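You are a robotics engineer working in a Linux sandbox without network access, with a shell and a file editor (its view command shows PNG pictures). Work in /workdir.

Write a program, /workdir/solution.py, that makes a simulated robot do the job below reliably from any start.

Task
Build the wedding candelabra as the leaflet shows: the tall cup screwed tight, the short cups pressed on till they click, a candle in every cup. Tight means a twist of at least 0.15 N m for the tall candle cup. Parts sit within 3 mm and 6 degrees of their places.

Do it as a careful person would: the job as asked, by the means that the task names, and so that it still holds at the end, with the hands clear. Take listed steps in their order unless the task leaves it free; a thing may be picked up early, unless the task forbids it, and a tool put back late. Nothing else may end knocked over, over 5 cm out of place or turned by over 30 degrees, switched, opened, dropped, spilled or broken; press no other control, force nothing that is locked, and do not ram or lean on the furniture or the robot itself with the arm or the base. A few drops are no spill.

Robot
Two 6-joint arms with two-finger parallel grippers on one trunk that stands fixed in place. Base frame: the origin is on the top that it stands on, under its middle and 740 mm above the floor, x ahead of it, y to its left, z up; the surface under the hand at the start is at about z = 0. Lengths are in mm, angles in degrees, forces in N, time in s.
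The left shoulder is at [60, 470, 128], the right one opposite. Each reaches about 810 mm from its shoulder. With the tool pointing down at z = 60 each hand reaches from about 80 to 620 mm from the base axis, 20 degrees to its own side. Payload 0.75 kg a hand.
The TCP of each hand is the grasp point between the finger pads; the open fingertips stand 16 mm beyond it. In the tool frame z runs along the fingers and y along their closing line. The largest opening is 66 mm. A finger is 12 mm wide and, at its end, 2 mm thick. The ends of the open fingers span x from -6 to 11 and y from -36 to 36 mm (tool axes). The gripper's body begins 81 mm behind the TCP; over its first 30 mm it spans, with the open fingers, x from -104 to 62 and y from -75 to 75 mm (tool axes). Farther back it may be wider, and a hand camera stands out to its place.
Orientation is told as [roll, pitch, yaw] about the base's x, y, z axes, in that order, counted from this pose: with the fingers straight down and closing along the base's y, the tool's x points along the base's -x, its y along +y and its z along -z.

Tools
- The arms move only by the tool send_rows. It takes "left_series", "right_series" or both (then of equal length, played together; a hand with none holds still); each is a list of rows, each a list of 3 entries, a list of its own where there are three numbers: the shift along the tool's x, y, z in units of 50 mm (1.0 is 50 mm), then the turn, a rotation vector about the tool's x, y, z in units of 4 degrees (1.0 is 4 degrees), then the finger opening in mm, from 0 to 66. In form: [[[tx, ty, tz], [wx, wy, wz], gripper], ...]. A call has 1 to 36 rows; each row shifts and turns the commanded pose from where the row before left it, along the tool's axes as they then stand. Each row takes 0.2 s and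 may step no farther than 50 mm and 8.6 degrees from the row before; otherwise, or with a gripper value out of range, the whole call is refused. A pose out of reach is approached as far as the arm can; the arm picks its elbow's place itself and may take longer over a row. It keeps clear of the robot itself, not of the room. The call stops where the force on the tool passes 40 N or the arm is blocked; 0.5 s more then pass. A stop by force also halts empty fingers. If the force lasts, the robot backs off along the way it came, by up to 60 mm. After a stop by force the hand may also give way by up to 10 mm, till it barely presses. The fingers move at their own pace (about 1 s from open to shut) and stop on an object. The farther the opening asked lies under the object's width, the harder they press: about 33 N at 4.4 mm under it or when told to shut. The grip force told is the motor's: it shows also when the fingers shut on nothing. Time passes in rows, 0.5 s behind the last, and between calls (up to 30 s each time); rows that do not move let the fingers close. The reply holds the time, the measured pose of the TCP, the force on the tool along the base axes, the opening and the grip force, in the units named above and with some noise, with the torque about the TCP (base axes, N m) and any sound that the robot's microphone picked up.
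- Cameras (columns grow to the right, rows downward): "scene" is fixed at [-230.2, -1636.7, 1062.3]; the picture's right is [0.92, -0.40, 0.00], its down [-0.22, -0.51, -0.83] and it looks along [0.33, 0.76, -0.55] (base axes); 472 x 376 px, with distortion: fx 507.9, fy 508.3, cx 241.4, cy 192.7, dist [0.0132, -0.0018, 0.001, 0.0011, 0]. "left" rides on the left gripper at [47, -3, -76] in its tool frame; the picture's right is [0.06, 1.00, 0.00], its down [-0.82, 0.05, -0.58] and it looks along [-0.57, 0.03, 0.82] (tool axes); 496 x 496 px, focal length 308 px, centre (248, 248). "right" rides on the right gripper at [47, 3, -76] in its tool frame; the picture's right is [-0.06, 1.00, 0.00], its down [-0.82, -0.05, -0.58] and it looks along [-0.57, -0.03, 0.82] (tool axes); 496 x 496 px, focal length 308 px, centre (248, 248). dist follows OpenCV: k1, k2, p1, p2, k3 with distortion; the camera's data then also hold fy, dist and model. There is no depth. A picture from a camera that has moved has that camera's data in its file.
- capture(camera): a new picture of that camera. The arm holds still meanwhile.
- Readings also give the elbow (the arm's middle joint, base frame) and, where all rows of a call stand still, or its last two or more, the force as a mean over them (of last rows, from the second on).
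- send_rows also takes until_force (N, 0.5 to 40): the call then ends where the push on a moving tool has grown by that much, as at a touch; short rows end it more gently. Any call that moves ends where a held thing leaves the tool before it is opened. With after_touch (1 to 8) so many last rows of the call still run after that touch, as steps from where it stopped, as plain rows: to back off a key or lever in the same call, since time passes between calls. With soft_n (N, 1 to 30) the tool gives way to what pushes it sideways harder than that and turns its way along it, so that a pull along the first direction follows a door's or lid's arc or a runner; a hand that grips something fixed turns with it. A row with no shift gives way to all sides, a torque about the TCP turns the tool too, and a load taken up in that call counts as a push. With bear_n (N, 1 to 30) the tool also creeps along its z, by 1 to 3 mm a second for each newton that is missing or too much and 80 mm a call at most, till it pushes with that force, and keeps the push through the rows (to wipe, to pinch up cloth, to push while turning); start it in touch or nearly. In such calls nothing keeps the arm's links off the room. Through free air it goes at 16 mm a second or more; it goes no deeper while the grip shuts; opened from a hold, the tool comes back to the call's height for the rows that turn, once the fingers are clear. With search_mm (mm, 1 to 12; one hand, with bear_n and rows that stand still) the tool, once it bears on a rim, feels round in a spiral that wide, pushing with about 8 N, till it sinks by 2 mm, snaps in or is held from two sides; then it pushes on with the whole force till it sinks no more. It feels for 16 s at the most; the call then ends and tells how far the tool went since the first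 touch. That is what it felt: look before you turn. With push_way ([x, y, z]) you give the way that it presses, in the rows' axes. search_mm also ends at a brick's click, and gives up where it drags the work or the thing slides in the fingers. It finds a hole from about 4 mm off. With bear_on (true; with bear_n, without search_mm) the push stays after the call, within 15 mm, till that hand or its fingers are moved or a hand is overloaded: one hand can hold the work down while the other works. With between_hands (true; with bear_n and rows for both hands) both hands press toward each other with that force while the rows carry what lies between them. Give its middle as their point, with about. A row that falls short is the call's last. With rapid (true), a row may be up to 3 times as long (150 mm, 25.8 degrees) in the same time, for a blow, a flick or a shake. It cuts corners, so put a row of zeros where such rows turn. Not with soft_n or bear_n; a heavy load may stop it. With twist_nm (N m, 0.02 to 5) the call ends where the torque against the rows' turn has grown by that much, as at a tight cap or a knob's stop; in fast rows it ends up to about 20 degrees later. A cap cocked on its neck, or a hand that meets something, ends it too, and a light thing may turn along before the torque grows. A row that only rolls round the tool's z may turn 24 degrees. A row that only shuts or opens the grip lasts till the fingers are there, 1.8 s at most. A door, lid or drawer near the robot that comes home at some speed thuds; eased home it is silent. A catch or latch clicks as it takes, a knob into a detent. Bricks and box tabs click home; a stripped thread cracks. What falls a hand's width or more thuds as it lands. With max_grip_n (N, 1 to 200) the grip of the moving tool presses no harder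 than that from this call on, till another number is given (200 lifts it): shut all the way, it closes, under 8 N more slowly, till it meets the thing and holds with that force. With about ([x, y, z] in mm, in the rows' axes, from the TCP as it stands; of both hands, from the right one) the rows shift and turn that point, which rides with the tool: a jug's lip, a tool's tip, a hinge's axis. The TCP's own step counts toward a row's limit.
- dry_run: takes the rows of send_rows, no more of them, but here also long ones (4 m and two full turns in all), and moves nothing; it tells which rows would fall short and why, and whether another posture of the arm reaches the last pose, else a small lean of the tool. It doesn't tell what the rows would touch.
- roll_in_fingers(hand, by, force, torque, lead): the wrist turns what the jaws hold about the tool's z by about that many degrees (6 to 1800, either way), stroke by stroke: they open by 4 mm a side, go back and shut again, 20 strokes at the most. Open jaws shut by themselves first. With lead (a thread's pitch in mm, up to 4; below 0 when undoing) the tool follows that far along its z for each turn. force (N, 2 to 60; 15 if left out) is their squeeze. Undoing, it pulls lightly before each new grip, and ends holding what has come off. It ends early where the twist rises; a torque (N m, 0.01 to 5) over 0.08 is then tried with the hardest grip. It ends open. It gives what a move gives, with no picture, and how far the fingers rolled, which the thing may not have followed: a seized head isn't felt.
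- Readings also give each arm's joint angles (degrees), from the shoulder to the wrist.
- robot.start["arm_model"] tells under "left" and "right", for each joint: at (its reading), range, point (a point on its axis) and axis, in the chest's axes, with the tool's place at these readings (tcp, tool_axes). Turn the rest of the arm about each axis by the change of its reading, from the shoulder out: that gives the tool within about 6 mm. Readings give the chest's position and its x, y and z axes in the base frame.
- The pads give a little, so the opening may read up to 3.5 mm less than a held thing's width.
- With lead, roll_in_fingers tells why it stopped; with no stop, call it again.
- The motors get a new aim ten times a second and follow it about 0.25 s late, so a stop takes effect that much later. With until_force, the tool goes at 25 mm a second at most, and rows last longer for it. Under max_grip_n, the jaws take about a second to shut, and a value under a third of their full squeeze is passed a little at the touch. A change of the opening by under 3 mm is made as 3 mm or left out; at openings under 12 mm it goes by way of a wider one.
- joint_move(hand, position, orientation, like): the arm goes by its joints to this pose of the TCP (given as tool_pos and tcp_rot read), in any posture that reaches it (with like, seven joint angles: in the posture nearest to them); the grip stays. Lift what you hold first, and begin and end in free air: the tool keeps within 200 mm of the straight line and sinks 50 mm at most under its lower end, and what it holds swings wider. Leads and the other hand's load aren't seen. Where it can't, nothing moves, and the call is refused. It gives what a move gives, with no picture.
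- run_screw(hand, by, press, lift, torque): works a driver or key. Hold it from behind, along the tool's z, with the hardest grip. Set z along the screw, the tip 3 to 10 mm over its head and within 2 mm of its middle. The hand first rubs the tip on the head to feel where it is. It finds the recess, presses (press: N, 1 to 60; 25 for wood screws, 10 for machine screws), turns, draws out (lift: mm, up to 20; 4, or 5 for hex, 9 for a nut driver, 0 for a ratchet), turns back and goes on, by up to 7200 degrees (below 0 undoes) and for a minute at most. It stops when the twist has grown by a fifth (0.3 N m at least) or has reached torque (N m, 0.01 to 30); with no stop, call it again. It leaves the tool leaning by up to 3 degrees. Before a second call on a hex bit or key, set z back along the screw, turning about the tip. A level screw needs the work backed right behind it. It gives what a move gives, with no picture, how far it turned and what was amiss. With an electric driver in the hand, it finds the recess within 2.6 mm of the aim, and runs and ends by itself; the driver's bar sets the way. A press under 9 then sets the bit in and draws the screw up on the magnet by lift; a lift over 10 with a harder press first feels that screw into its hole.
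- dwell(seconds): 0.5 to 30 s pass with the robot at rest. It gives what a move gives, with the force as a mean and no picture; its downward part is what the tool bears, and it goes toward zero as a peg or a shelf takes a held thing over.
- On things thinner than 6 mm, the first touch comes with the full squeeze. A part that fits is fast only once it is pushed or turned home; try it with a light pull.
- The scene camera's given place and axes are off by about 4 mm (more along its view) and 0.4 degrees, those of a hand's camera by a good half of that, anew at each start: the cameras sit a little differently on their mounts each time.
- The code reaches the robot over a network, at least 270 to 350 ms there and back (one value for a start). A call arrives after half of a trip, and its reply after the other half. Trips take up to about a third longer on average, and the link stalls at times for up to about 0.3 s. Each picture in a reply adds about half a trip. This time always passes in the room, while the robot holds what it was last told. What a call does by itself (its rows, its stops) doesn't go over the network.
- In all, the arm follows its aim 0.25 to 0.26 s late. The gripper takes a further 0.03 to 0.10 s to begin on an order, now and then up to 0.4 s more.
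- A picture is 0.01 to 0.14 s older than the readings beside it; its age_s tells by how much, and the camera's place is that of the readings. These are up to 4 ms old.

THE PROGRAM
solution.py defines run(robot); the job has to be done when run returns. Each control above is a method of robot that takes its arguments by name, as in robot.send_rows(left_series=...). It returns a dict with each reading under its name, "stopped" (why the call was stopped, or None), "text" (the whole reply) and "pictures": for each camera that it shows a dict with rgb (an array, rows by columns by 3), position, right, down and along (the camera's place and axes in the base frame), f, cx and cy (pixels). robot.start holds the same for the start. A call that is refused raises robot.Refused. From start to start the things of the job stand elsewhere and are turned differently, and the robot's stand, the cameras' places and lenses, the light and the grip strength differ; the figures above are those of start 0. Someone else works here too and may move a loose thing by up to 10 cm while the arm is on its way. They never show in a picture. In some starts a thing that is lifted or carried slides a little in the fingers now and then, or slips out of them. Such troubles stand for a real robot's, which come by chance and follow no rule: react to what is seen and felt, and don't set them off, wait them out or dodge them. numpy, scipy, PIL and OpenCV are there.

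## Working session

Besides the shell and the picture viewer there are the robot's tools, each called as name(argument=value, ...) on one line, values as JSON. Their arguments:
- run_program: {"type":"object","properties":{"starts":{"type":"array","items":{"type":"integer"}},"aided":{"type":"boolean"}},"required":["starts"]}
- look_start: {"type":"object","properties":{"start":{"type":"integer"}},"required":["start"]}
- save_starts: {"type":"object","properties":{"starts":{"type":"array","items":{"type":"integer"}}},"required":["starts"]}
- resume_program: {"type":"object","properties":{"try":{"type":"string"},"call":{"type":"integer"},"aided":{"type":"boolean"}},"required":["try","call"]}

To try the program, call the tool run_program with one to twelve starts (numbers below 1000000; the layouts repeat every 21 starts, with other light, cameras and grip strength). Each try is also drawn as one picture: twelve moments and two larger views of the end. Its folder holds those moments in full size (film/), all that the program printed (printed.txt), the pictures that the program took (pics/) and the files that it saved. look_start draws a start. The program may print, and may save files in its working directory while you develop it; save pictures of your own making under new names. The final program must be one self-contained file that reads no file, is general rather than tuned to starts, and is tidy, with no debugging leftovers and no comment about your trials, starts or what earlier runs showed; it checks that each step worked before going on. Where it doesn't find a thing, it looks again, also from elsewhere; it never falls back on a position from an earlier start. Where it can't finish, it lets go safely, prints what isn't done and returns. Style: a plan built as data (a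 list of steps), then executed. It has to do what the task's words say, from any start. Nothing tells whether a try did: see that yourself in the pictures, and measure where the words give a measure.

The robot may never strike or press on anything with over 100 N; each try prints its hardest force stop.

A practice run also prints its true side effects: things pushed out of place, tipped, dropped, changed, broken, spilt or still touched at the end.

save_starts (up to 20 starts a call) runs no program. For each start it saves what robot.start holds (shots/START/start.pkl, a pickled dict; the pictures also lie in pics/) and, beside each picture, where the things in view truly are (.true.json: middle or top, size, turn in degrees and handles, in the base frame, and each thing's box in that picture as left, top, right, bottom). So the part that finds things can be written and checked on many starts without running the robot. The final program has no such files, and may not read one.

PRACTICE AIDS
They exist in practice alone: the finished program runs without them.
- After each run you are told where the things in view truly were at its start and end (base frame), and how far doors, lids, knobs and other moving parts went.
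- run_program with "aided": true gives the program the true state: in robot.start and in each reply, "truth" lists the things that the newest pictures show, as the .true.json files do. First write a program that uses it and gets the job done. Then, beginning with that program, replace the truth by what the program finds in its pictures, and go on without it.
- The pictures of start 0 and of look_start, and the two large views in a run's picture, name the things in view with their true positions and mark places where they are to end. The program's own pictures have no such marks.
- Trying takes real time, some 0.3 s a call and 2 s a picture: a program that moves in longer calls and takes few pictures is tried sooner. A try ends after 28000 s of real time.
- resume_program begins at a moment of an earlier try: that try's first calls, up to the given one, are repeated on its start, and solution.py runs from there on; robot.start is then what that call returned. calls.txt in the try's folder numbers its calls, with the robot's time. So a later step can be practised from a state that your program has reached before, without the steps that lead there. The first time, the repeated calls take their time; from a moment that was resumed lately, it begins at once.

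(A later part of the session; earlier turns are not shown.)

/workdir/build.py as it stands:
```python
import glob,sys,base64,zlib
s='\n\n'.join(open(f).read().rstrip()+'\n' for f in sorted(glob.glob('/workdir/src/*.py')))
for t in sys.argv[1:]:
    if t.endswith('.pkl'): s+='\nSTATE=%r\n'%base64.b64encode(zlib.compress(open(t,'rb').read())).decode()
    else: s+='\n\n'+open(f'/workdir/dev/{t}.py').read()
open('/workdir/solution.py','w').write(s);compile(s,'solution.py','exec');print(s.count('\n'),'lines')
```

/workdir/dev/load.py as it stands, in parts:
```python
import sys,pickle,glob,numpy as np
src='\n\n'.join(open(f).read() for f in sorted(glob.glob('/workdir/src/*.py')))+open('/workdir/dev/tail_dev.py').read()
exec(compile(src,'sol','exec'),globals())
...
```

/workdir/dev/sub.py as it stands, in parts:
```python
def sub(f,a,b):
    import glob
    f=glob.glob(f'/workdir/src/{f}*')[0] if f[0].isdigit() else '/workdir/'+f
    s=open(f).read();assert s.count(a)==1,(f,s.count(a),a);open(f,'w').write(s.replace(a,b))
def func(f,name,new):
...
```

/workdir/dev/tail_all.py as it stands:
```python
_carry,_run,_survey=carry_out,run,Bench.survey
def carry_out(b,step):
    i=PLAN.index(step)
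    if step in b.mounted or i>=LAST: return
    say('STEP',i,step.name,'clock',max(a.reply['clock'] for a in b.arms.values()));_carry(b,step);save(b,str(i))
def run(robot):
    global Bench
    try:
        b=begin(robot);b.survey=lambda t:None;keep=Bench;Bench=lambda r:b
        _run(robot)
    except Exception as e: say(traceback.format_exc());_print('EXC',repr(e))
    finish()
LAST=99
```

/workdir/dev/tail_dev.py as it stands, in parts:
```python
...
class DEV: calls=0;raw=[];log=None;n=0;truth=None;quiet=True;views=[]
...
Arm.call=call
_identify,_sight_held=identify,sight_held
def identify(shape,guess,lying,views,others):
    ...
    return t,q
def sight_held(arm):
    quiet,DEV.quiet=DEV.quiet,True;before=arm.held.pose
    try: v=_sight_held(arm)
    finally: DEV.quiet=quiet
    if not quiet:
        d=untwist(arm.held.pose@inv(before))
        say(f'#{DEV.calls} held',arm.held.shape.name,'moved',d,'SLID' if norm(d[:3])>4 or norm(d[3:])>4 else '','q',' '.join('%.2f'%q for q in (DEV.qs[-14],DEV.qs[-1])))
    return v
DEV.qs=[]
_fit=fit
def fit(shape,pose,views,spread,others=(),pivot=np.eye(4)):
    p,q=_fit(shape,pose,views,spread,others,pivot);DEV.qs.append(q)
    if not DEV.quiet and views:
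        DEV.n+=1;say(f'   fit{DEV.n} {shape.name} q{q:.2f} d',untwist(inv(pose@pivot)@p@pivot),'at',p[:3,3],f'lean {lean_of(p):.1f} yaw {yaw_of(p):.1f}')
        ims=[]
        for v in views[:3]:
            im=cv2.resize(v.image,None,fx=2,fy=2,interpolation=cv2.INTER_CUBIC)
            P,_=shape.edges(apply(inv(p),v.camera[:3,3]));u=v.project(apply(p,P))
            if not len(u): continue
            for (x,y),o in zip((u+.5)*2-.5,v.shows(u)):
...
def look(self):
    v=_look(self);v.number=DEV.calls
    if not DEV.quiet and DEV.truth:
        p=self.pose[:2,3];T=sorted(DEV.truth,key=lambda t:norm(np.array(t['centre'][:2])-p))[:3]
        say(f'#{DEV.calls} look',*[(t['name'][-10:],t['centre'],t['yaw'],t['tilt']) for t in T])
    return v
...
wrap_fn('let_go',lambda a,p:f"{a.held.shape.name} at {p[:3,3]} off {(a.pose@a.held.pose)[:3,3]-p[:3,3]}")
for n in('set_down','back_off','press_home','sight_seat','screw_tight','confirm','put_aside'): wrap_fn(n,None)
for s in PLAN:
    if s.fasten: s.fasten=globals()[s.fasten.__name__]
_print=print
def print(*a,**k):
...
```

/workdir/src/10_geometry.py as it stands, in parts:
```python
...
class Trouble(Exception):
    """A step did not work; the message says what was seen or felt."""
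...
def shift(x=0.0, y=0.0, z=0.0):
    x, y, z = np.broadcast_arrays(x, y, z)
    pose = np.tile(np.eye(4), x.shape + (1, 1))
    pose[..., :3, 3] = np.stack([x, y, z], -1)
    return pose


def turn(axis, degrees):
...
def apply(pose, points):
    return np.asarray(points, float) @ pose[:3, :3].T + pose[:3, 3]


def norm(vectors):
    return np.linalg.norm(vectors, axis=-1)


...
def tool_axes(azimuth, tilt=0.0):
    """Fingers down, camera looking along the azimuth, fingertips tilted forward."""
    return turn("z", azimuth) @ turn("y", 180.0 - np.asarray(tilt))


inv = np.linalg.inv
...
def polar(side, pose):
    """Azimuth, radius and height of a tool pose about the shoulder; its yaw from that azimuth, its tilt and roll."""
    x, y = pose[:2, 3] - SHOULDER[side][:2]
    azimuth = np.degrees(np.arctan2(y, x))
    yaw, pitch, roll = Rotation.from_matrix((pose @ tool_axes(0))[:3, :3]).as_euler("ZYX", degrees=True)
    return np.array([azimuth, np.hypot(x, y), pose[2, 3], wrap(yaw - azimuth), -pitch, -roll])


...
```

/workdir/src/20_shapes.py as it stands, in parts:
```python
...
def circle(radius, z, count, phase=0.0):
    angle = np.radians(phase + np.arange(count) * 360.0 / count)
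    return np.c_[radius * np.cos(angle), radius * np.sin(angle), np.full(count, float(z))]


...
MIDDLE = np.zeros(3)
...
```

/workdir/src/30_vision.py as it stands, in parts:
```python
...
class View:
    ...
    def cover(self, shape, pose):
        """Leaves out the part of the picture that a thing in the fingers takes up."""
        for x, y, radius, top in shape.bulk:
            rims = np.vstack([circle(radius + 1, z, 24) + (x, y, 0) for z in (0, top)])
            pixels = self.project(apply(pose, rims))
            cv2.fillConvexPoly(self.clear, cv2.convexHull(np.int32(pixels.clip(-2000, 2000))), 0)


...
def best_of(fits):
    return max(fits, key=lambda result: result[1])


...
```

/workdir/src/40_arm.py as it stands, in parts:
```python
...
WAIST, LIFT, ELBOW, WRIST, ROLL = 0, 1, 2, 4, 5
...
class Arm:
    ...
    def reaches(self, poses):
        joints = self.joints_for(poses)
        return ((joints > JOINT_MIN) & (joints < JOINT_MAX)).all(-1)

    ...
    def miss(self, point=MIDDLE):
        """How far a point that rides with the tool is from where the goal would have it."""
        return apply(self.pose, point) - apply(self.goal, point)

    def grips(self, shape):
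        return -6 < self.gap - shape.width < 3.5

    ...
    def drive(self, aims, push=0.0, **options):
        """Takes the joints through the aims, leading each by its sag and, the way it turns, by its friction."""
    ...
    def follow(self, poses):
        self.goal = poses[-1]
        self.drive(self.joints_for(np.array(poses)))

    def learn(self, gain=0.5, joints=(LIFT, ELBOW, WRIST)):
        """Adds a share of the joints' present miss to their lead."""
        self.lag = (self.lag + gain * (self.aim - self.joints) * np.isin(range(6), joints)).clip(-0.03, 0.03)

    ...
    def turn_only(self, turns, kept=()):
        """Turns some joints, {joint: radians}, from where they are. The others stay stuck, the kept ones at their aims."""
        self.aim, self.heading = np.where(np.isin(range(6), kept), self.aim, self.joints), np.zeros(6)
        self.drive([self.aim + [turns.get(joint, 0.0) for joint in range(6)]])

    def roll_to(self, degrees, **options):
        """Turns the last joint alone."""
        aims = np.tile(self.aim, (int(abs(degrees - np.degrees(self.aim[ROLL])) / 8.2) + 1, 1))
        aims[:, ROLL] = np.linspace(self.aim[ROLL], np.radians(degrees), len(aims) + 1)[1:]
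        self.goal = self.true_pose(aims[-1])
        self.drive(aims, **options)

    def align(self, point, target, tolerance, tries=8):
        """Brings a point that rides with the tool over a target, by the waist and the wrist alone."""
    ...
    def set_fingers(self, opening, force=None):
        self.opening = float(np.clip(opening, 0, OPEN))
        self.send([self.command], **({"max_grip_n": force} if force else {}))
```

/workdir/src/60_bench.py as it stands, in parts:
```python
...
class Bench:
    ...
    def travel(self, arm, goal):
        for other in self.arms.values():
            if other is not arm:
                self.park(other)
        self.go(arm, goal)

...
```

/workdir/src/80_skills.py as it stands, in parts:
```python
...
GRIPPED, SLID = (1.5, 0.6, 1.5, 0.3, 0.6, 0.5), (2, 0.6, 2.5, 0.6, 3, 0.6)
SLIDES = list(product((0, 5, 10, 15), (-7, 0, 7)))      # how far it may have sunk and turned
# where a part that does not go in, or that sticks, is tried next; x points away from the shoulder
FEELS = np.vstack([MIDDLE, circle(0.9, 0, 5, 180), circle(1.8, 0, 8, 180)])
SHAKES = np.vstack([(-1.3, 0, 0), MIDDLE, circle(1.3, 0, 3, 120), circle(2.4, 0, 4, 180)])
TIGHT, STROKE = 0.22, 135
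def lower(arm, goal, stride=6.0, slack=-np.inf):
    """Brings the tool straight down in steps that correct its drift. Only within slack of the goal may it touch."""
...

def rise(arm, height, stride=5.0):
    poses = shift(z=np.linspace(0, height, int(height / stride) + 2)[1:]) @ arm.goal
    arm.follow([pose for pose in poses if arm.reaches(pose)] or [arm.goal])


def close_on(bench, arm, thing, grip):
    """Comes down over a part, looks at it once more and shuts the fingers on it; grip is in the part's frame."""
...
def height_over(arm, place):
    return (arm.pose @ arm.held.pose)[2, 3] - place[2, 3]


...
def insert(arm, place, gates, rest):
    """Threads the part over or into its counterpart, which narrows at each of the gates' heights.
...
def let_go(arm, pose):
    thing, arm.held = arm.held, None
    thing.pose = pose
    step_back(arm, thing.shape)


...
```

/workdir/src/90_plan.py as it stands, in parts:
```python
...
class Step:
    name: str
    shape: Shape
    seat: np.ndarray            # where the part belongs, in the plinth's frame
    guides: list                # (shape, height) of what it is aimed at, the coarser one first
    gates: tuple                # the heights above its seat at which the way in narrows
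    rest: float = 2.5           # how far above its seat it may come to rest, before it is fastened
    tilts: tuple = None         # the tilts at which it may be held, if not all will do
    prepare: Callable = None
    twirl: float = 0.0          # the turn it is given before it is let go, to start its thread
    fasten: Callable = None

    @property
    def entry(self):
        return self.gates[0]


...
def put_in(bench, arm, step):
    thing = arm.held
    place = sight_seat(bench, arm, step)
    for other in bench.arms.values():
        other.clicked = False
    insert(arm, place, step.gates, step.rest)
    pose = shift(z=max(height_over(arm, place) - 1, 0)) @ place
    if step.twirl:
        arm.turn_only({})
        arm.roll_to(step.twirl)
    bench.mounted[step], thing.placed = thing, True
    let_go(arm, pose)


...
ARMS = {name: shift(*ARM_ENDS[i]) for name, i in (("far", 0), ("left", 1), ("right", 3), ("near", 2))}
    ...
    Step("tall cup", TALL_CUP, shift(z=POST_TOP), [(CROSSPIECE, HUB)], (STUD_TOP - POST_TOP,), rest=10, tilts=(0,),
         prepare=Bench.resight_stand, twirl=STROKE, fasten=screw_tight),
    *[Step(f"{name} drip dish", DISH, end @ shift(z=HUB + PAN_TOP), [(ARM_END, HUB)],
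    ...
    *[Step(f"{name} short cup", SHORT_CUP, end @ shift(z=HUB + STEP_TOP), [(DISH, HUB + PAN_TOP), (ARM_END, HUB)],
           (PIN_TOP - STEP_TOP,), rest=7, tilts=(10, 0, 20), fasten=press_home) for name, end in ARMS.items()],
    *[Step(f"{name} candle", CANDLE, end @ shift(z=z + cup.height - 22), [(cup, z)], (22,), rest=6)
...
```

```bash
cd /workdir && cat dev/sub.py && python3 - <<'EOF'
import sys;sys.path.insert(0,'dev')
from sub import *
sub('80','''SLIDES = list(product((0, 5, 10, 15), (-7, 0, 7)))      # how far it may have sunk and turned
''','''SINKS, SWINGS = range(-9, 25, 3), (-7, 0, 7, 20)        # how far it may have slid and turned
''')
sub('80','''FEELS = np.vstack([MIDDLE, circle(0.9, 0, 5, 180), circle(1.8, 0, 8, 180)])''','''FEELS = np.vstack([MIDDLE, circle(0.9, 0, 5, 180), circle(1.8, 0, 8, 180), circle(3.4, 0, 2, 180)])''')
func('80','sight_held','''def sight_held(arm):
    """Looks how the part lies in the fingers, in case it has slid; returns the view, without the part."""
    def refit(spread, sunk=0, swung=0):
        pose = shift(z=-sunk) @ view.tool @ turn("y", swung) @ thing.pose
        return fit(thing.shape, pose, [view], spread, pivot=inv(pose) @ view.tool)

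    view, thing = arm.look(), arm.held
    pose, quality = refit(GRIPPED)
    slid = best_of(refit(GRIPPED, sunk) for sunk in SINKS)
    turned = best_of(refit(SLID, sunk, swung) for sunk, swung in product((0, 5, 10, 15), SWINGS))
    for (other, rival), margin in ((slid, 0.1), (turned, 0.15)):
        if rival > quality + margin:
            pose, quality = other, rival
    if quality < 0.3 or not arm.grips(thing.shape):
        raise Trouble(f"the {thing.shape.name} is not seen in the fingers")
    thing.pose = inv(view.tool) @ pose
    view.cover(thing.shape, pose)
    return view
''')
func('80','rise','''def rise(arm, height, stride=5.0):
    """Lifts the tool straight up; at the edge of its reach it leans as much as it must."""
    leans = turn("y", sorted(range(-12, 13, 2), key=abs))
    levels = [shift(z=z) @ arm.goal @ leans for z in np.linspace(0, height, int(height / stride) + 2)[1:]]
    arm.follow([poses[arm.reaches(poses).argmax()] for poses in levels if arm.reaches(poses).any()] or [arm.goal])
''')
func('80','press_home','''def push_down(arm):
    """Pushes straight down on what the tool bears on, harder and harder, till it clicks or the tool slips."""
    start = arm.pose[:3, 3]
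    arm.aim, arm.heading = arm.joints, np.eye(6)[LIFT]
    for push in range(6, 60, 3):
        if arm.clicked or arm.support > 30 or norm(arm.pose[:3, 3] - start) > (8 if arm.held else 2.5):
            break
        arm.drive([arm.aim], push)
        arm.learn(0.6, (ELBOW, WRIST))
    arm.turn_only({})


def press_home(bench, cup):
    """Unless the cup has clicked, presses it down with a fingertip on either side of its rim."""
    if any(arm.clicked for arm in bench.arms.values()):
        return
    arm, tips = bench.arms["right"], np.array([7.0, 0, 16])
    rim = shift(*apply(cup.pose, (0, 0, cup.shape.height)))
    goals = rim @ tool_axes(polar(arm.side, rim)[0], np.arange(6, 30, 2)) @ shift(*-tips)
    goal = goals[arm.reaches(shift(z=32) @ goals).argmax()]
    bench.travel(arm, shift(z=24) @ goal)
    arm.set_fingers(25.5)
    lower(arm, shift(z=6) @ goal)
    free = arm.support
    arm.align(tips, cup.xy, 0.6)
    for depth in range(-3, 18, 3):
        arm.follow([shift(z=-depth) @ goal])
        if arm.support > free + 5 or (depth > 0 and arm.miss()[2] > 5):
            break
    push_down(arm)
    arm.goal = arm.pose
    rise(arm, 35)
    if not arm.clicked:
        raise Trouble(f"the {cup.shape.name} does not click")


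def start_thread(arm):
    arm.turn_only({})
    arm.roll_to(STROKE)
''')
sub('90','''    twirl: float = 0.0          # the turn it is given before it is let go, to start its thread
    fasten: Callable = None
''','''    secure: Callable = None     # what is done to it before it is let go
    fasten: Callable = None     # and after that
''')
sub('90','''    pose = shift(z=max(height_over(arm, place) - 1, 0)) @ place
    if step.twirl:
        arm.turn_only({})
        arm.roll_to(step.twirl)
    bench.mounted[step], thing.placed = thing, True
    let_go(arm, pose)
''','''    pose = shift(z=max(height_over(arm, place) - 1, 0)) @ place
    if step.secure:
        step.secure(arm)
    bench.mounted[step], thing.placed = thing, True
    let_go(arm, place if arm.clicked else pose)
''')
sub('90','twirl=STROKE, fasten=screw_tight','secure=start_thread, fasten=screw_tight')
sub('90','''tilts=(10, 0, 20), fasten=press_home) for name, end in ARMS.items()],''','''tilts=(10, 0, 20), secure=push_down, fasten=press_home)
      for name, end in ARMS.items()],''')
s=open('dev/tail_dev.py').read()
s=s.replace("for n in('set_down',","for n in('push_down','set_down',").replace("    if s.fasten: s.fasten=globals()[s.fasten.__name__]","    if s.fasten: s.fasten=globals()[s.fasten.__name__]\n    if s.secure: s.secure=globals()[s.secure.__name__]")
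s=s.replace("(DEV.qs[-14],DEV.qs[-1])","(DEV.qs[-29],max(DEV.qs[-28:-16]),max(DEV.qs[-16:]))")
open('dev/tail_dev.py','w').write(s)
EOF
grep "== state [78] " runs/035_start48/log.txt; sed -i 's/^LAST=99/LAST=12/' dev/tail_all.py; python3 build.py tail_dev tail_all runs/035_start48/state_7.pkl; head -3 runs/035_start48/calls.txt
```

```text
def sub(f,a,b):
    import glob
    f=glob.glob(f'/workdir/src/{f}*')[0] if f[0].isdigit() else '/workdir/'+f
    s=open(f).read();assert s.count(a)==1,(f,s.count(a),a);open(f,'w').write(s.replace(a,b))
def func(f,name,new):
    "replace a def (top-level or method) by new text"
    import glob,re
    f=glob.glob(f'/workdir/src/{f}*')[0];L=open(f).read().split('\n')
    i=[k for k,l in enumerate(L) if re.match(rf'\s*(def|class) {name}\b',l)];assert len(i)==1,(name,i);i=i[0];ind=len(L[i])-len(L[i].lstrip());j=i+1
    while j<len(L) and (not L[j].strip() or len(L[j])-len(L[j].lstrip())>ind): j+=1
    while not L[j-1].strip(): j-=1
    if not new.strip():
        while j<len(L) and not L[j].strip(): j+=1
    open(f,'w').write('\n'.join(L[:i]+(new.strip('\n').split('\n') if new.strip() else [])+L[j:]))
== state 7 at call 636
== state 8 at call 695
2019 lines
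1 0.9 s joint_move
2 2.0 s joint_move
3 9.8 s send_rows
```

```bash
cd /workdir && python3 build.py tail_dev tail_all runs/035_start48/state_8.pkl
```

```text
2019 lines
```

resume_program(try="035_start48", call=695, aided=true)

```text
start 48: the program ran to its end; ended at 1430 s after 147 calls; force stops 0; side effects: none; picture: runs/036_start48/film.png
truly, at the start (base frame, mm): marble plinth middle [360.0, -230.0, 58.0], turned -90.0 degrees; rose ring middle [455.0, -415.0, 19.0], turned -90.0 degrees; candelabra column middle [123.0, -624.0, 28.0], turned 73.0 degrees; candelabra crosspiece middle [282.0, -418.0, 18.0], turned -47.0 degrees; drip dish middle [220.0, -216.0, 7.0], turned -96.0 degrees; drip dish middle [200.0, 119.0, 7.0], turned 92.0 degrees; drip dish middle [231.0, -94.0, 7.0], turned 17.0 degrees; drip dish middle [332.0, 50.0, 7.0], turned -136.0 degrees; dinner candle middle [476.0, -110.0, 63.0], turned -75.0 degrees; dinner candle middle [463.0, -62.0, 63.0], turned -75.0 degrees; dinner candle middle [451.0, -13.0, 63.0], turned -75.0 degrees; dinner candle middle [438.0, 35.0, 63.0], turned -75.0 degrees; dinner candle middle [425.0, 83.0, 63.0], turned -75.0 degrees; tall candle cup middle [384.0, -628.0, 30.0], turned -67.0 degrees; short candle cup middle [511.0, -535.0, 20.0], turned -153.0 degrees; short candle cup middle [203.0, 4.0, 20.0], turned -79.0 degrees
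truly, at the end (base frame, mm): marble plinth middle [361.0, -229.0, 58.0], turned -91.0 degrees; rose ring middle [362.0, -228.0, 43.0], turned -91.0 degrees; candelabra column middle [362.0, -229.0, 62.0], turned 162.0 degrees; candelabra crosspiece middle [362.0, -228.0, 108.0], turned -1.0 degrees; drip dish middle [447.0, -229.0, 118.0], turned -118.0 degrees; drip dish middle [277.0, -226.0, 118.0], turned 59.0 degrees; drip dish middle [361.0, -314.0, 118.0], turned -2.0 degrees; drip dish middle [364.0, -143.0, 118.0], turned -147.0 degrees; dinner candle middle [476.0, -110.0, 63.0], turned -75.0 degrees; dinner candle middle [463.0, -62.0, 63.0], turned -75.0 degrees; dinner candle middle [451.0, -13.0, 63.0], turned -75.0 degrees; dinner candle middle [438.0, 35.0, 63.0], turned -75.0 degrees; dinner candle middle [425.0, 83.0, 63.0], turned -75.0 degrees; tall candle cup middle [361.0, -229.0, 135.0], turned -18.0 degrees; short candle cup middle [363.0, -143.0, 136.0], turned -96.0 degrees; short candle cup middle [360.0, -313.0, 136.0], turned -117.0 degrees
```

```bash
cd /workdir && awk '/>> push_down/{f=1} /^>> (let_go|confirm)/{if(f)print; f=0} f' runs/036_start48/log.txt | cut -c1-150; grep -c ">> press_home" runs/036_start48/log.txt; grep held runs/036_start48/log.txt | cut -c1-120
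```

```text
>> push_down 
#730 r n1 at [ 364.2 -140.4  117.2] miss [ 0.1 -0.0 -2.9] F [-4.5 -0.1  5.2] S5.6 gap 27.6   
#731 r n1 at [ 364.2 -140.4  117.2] miss [ 0.1  0.0 -2.9] F [-6.3  0.1  7.8] S8.4 gap 27.6   
#732 r n1 at [ 364.2 -140.4  117.1] miss [ 0.1  0.0 -3.0] F [-1.6  0.7 11.4] S11.1 gap 27.6   
#733 r n1 at [ 364.1 -140.3  117.1] miss [ 0.1  0.1 -3.0] F [-5.2 -0.2 12.1] S12.4 gap 27.6   
#734 r n1 at [ 364.2 -140.2  117.0] miss [ 0.3  0.1 -3.1] F [-3.4  0.4 17.1] S16.6 gap 27.6   
#735 r n1 at [ 364.3 -140.2  116.9] miss [ 0.3  0.1 -3.2] F [-2.5  0.1 16.8] S16.4 gap 27.6   
#736 r n1 at [ 364.0 -140.3  116.1] miss [ 0.1  0.2 -4.0] F [-1.7 -0.5 19.2] S19.1 gap 27.6   
     heard: snap
#737 r n1 at [ 364.0 -140.3  116.1] miss [ 0.1  0.2 -4.0] F [ 3.0 -0.4  7.2] S6.6 gap 27.6   
>> let_go short cup at [ 364.1 -140.5  115.5] off [-0.1  0.1  0.6]
>> push_down 
#776 r n1 at [ 361.7 -309.8  117.1] miss [0.4 0.1 0.7] F [-3.3 -1.1  8.9] S9.1 gap 28.0   
#777 r n1 at [ 361.7 -309.8  117.1] miss [0.4 0.1 0.7] F [-2.6  1.3  9.6] S9.2 gap 28.0   
#778 r n1 at [ 361.6 -309.9  117.0] miss [0.2 0.0 0.6] F [-2.7 -0.2  9.2] S9.4 gap 28.0   
#779 r n1 at [ 361.7 -310.0  116.8] miss [ 0.2 -0.1  0.5] F [-4.2  0.1 11.1] S11.7 gap 28.0   
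#780 r n1 at [ 361.7 -310.0  116.8] miss [ 0.2 -0.1  0.5] F [-4.3  0.6 12.2] S12.5 gap 28.0   
#781 r n1 at [ 361.8 -310.1  116.8] miss [ 0.3 -0.1  0.4] F [-2.0  0.4 15.2] S14.6 gap 28.0   
#782 r n1 at [ 361.8 -310.1  116.7] miss [ 0.3 -0.2  0.3] F [-2.3 -0.3 17.6] S17.3 gap 28.0   
#783 r n1 at [ 361.2 -310.4  115.7] miss [-0.4 -0.2 -0.7] F [-3.9 -0.4 16.9] S17.5 gap 28.0   
     heard: snap
#784 r n1 at [ 361.2 -310.4  115.8] miss [-0.4 -0.2 -0.6] F [1.7 1.6 4.4] S3.8 gap 28.0   
>> let_go short cup at [ 361.4 -310.1  115.7] off [-0.2 -0.3  0.1]
>> push_down 
#828 r n1 at [ 278.3 -223.5  117.3] miss [0.6 0.2 2.4] F [-3.4  0.7  7.5] S7.5 gap 28.3   
#829 r n1 at [ 278.3 -223.5  117.3] miss [0.6 0.2 2.4] F [-5.2 -0.1  7.6] S8.2 gap 28.3   
#830 r n1 at [ 278.3 -223.5  117.2] miss [0.6 0.2 2.3] F [-3.2  0.8 10.6] S10.2 gap 28.3   
#831 r n1 at [ 278.3 -223.4  117.2] miss [0.6 0.3 2.3] F [-2.1  0.2 10.3] S10.7 gap 28.3   
#832 r n1 at [ 278.3 -223.4  117.1] miss [0.6 0.3 2.2] F [-3.1  0.8 13.6] S13.0 gap 28.3   
#833 r n1 at [ 278.2 -223.5  117.1] miss [0.5 0.3 2.2] F [-2.7 -0.6 14.5] S14.3 gap 28.3   
#834 r n1 at [ 278.1 -223.5  117.0] miss [0.5 0.4 2.1] F [-2.4  0.6 14.6] S14.9 gap 28.3   
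#835 r n1 at [ 278.0 -224.0  116.2] miss [0.0 0.2 1.4] F [-3.0  0.3 18.4] S18.4 gap 28.3   
     heard: snap
#836 r n1 at [ 278.1 -224.0  116.2] miss [0.1 0.1 1.4] F [-1.4  1.3  2.9] S2.5 gap 28.3   
>> let_go short cup at [ 278.1 -224.1  116.0] off [-0.0  0.1  0.3]
3
#710 held short cup moved [-0.5  0.1  1.1 -0.1  0.1  0.1]  q 0.84 0.89 0.90
#713 held short cup moved [ 0.1 -0.1 -0.1  0.0 -1.7 -0.0]  q 0.91 0.91 0.94
#715 held short cup moved [-0.1  0.0  0.1 -0.2 -0.4  0.1]  q 0.88 0.90 0.89
#717 held short cup moved [ 0.0 -0.1 -0.0  0.0 -0.2 -0.0]  q 0.90 0.90 0.89
>> insert short cup [ 364.1 -140.5  115.5] held [ 8.2 -0.0 31.9 -0.0  8.0 -0.2]
#756 held short cup moved [-0.6 -0.0 -0.5  0.3  0.1 -0.1]  q 0.80 0.81 0.80
#758 held short cup moved [ 0.1  0.1 -0.2  0.1  0.1 -0.0]  q 0.86 0.87 0.87
#760 held short cup moved [-0.0  0.0  0.0  0.1 -0.0 -0.0]  q 0.93 0.93 0.92
#762 held short cup moved [-0.0 -0.0  0.0  0.1 -0.1 -0.0]  q 0.90 0.91 0.91
>> insert short cup [ 361.4 -310.1  115.7] held [ 8.2 -0.1 30.4  0.2  9.5 -0.3]
#806 held short cup moved [ 0.0 -0.0  0.7  0.1  0.2 -0.1]  q 0.95 0.95 0.95
#809 held short cup moved [ 0.0  0.0  0.0 -0.0  0.3  0.0]  q 0.91 0.91 0.91
#811 held short cup moved [-0.0 -0.1 -0.0  0.2 -0.1 -0.2]  q 0.96 0.96 0.97
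#813 held short cup moved [-0.1  0.1  0.2  0.1 -0.1 -0.1]  q 0.96 0.97 0.97
>> insert short cup [ 278.1 -224.1  116.0] held [14.4 -0.2 27.5 -0.0 20.3 -0.8]
```

```bash
cd /workdir; sed -i 's/^LAST=12/LAST=99/' dev/tail_all.py; python3 build.py tail_dev tail_all; cp -r src bak/src_037
```

```text
2017 lines
```

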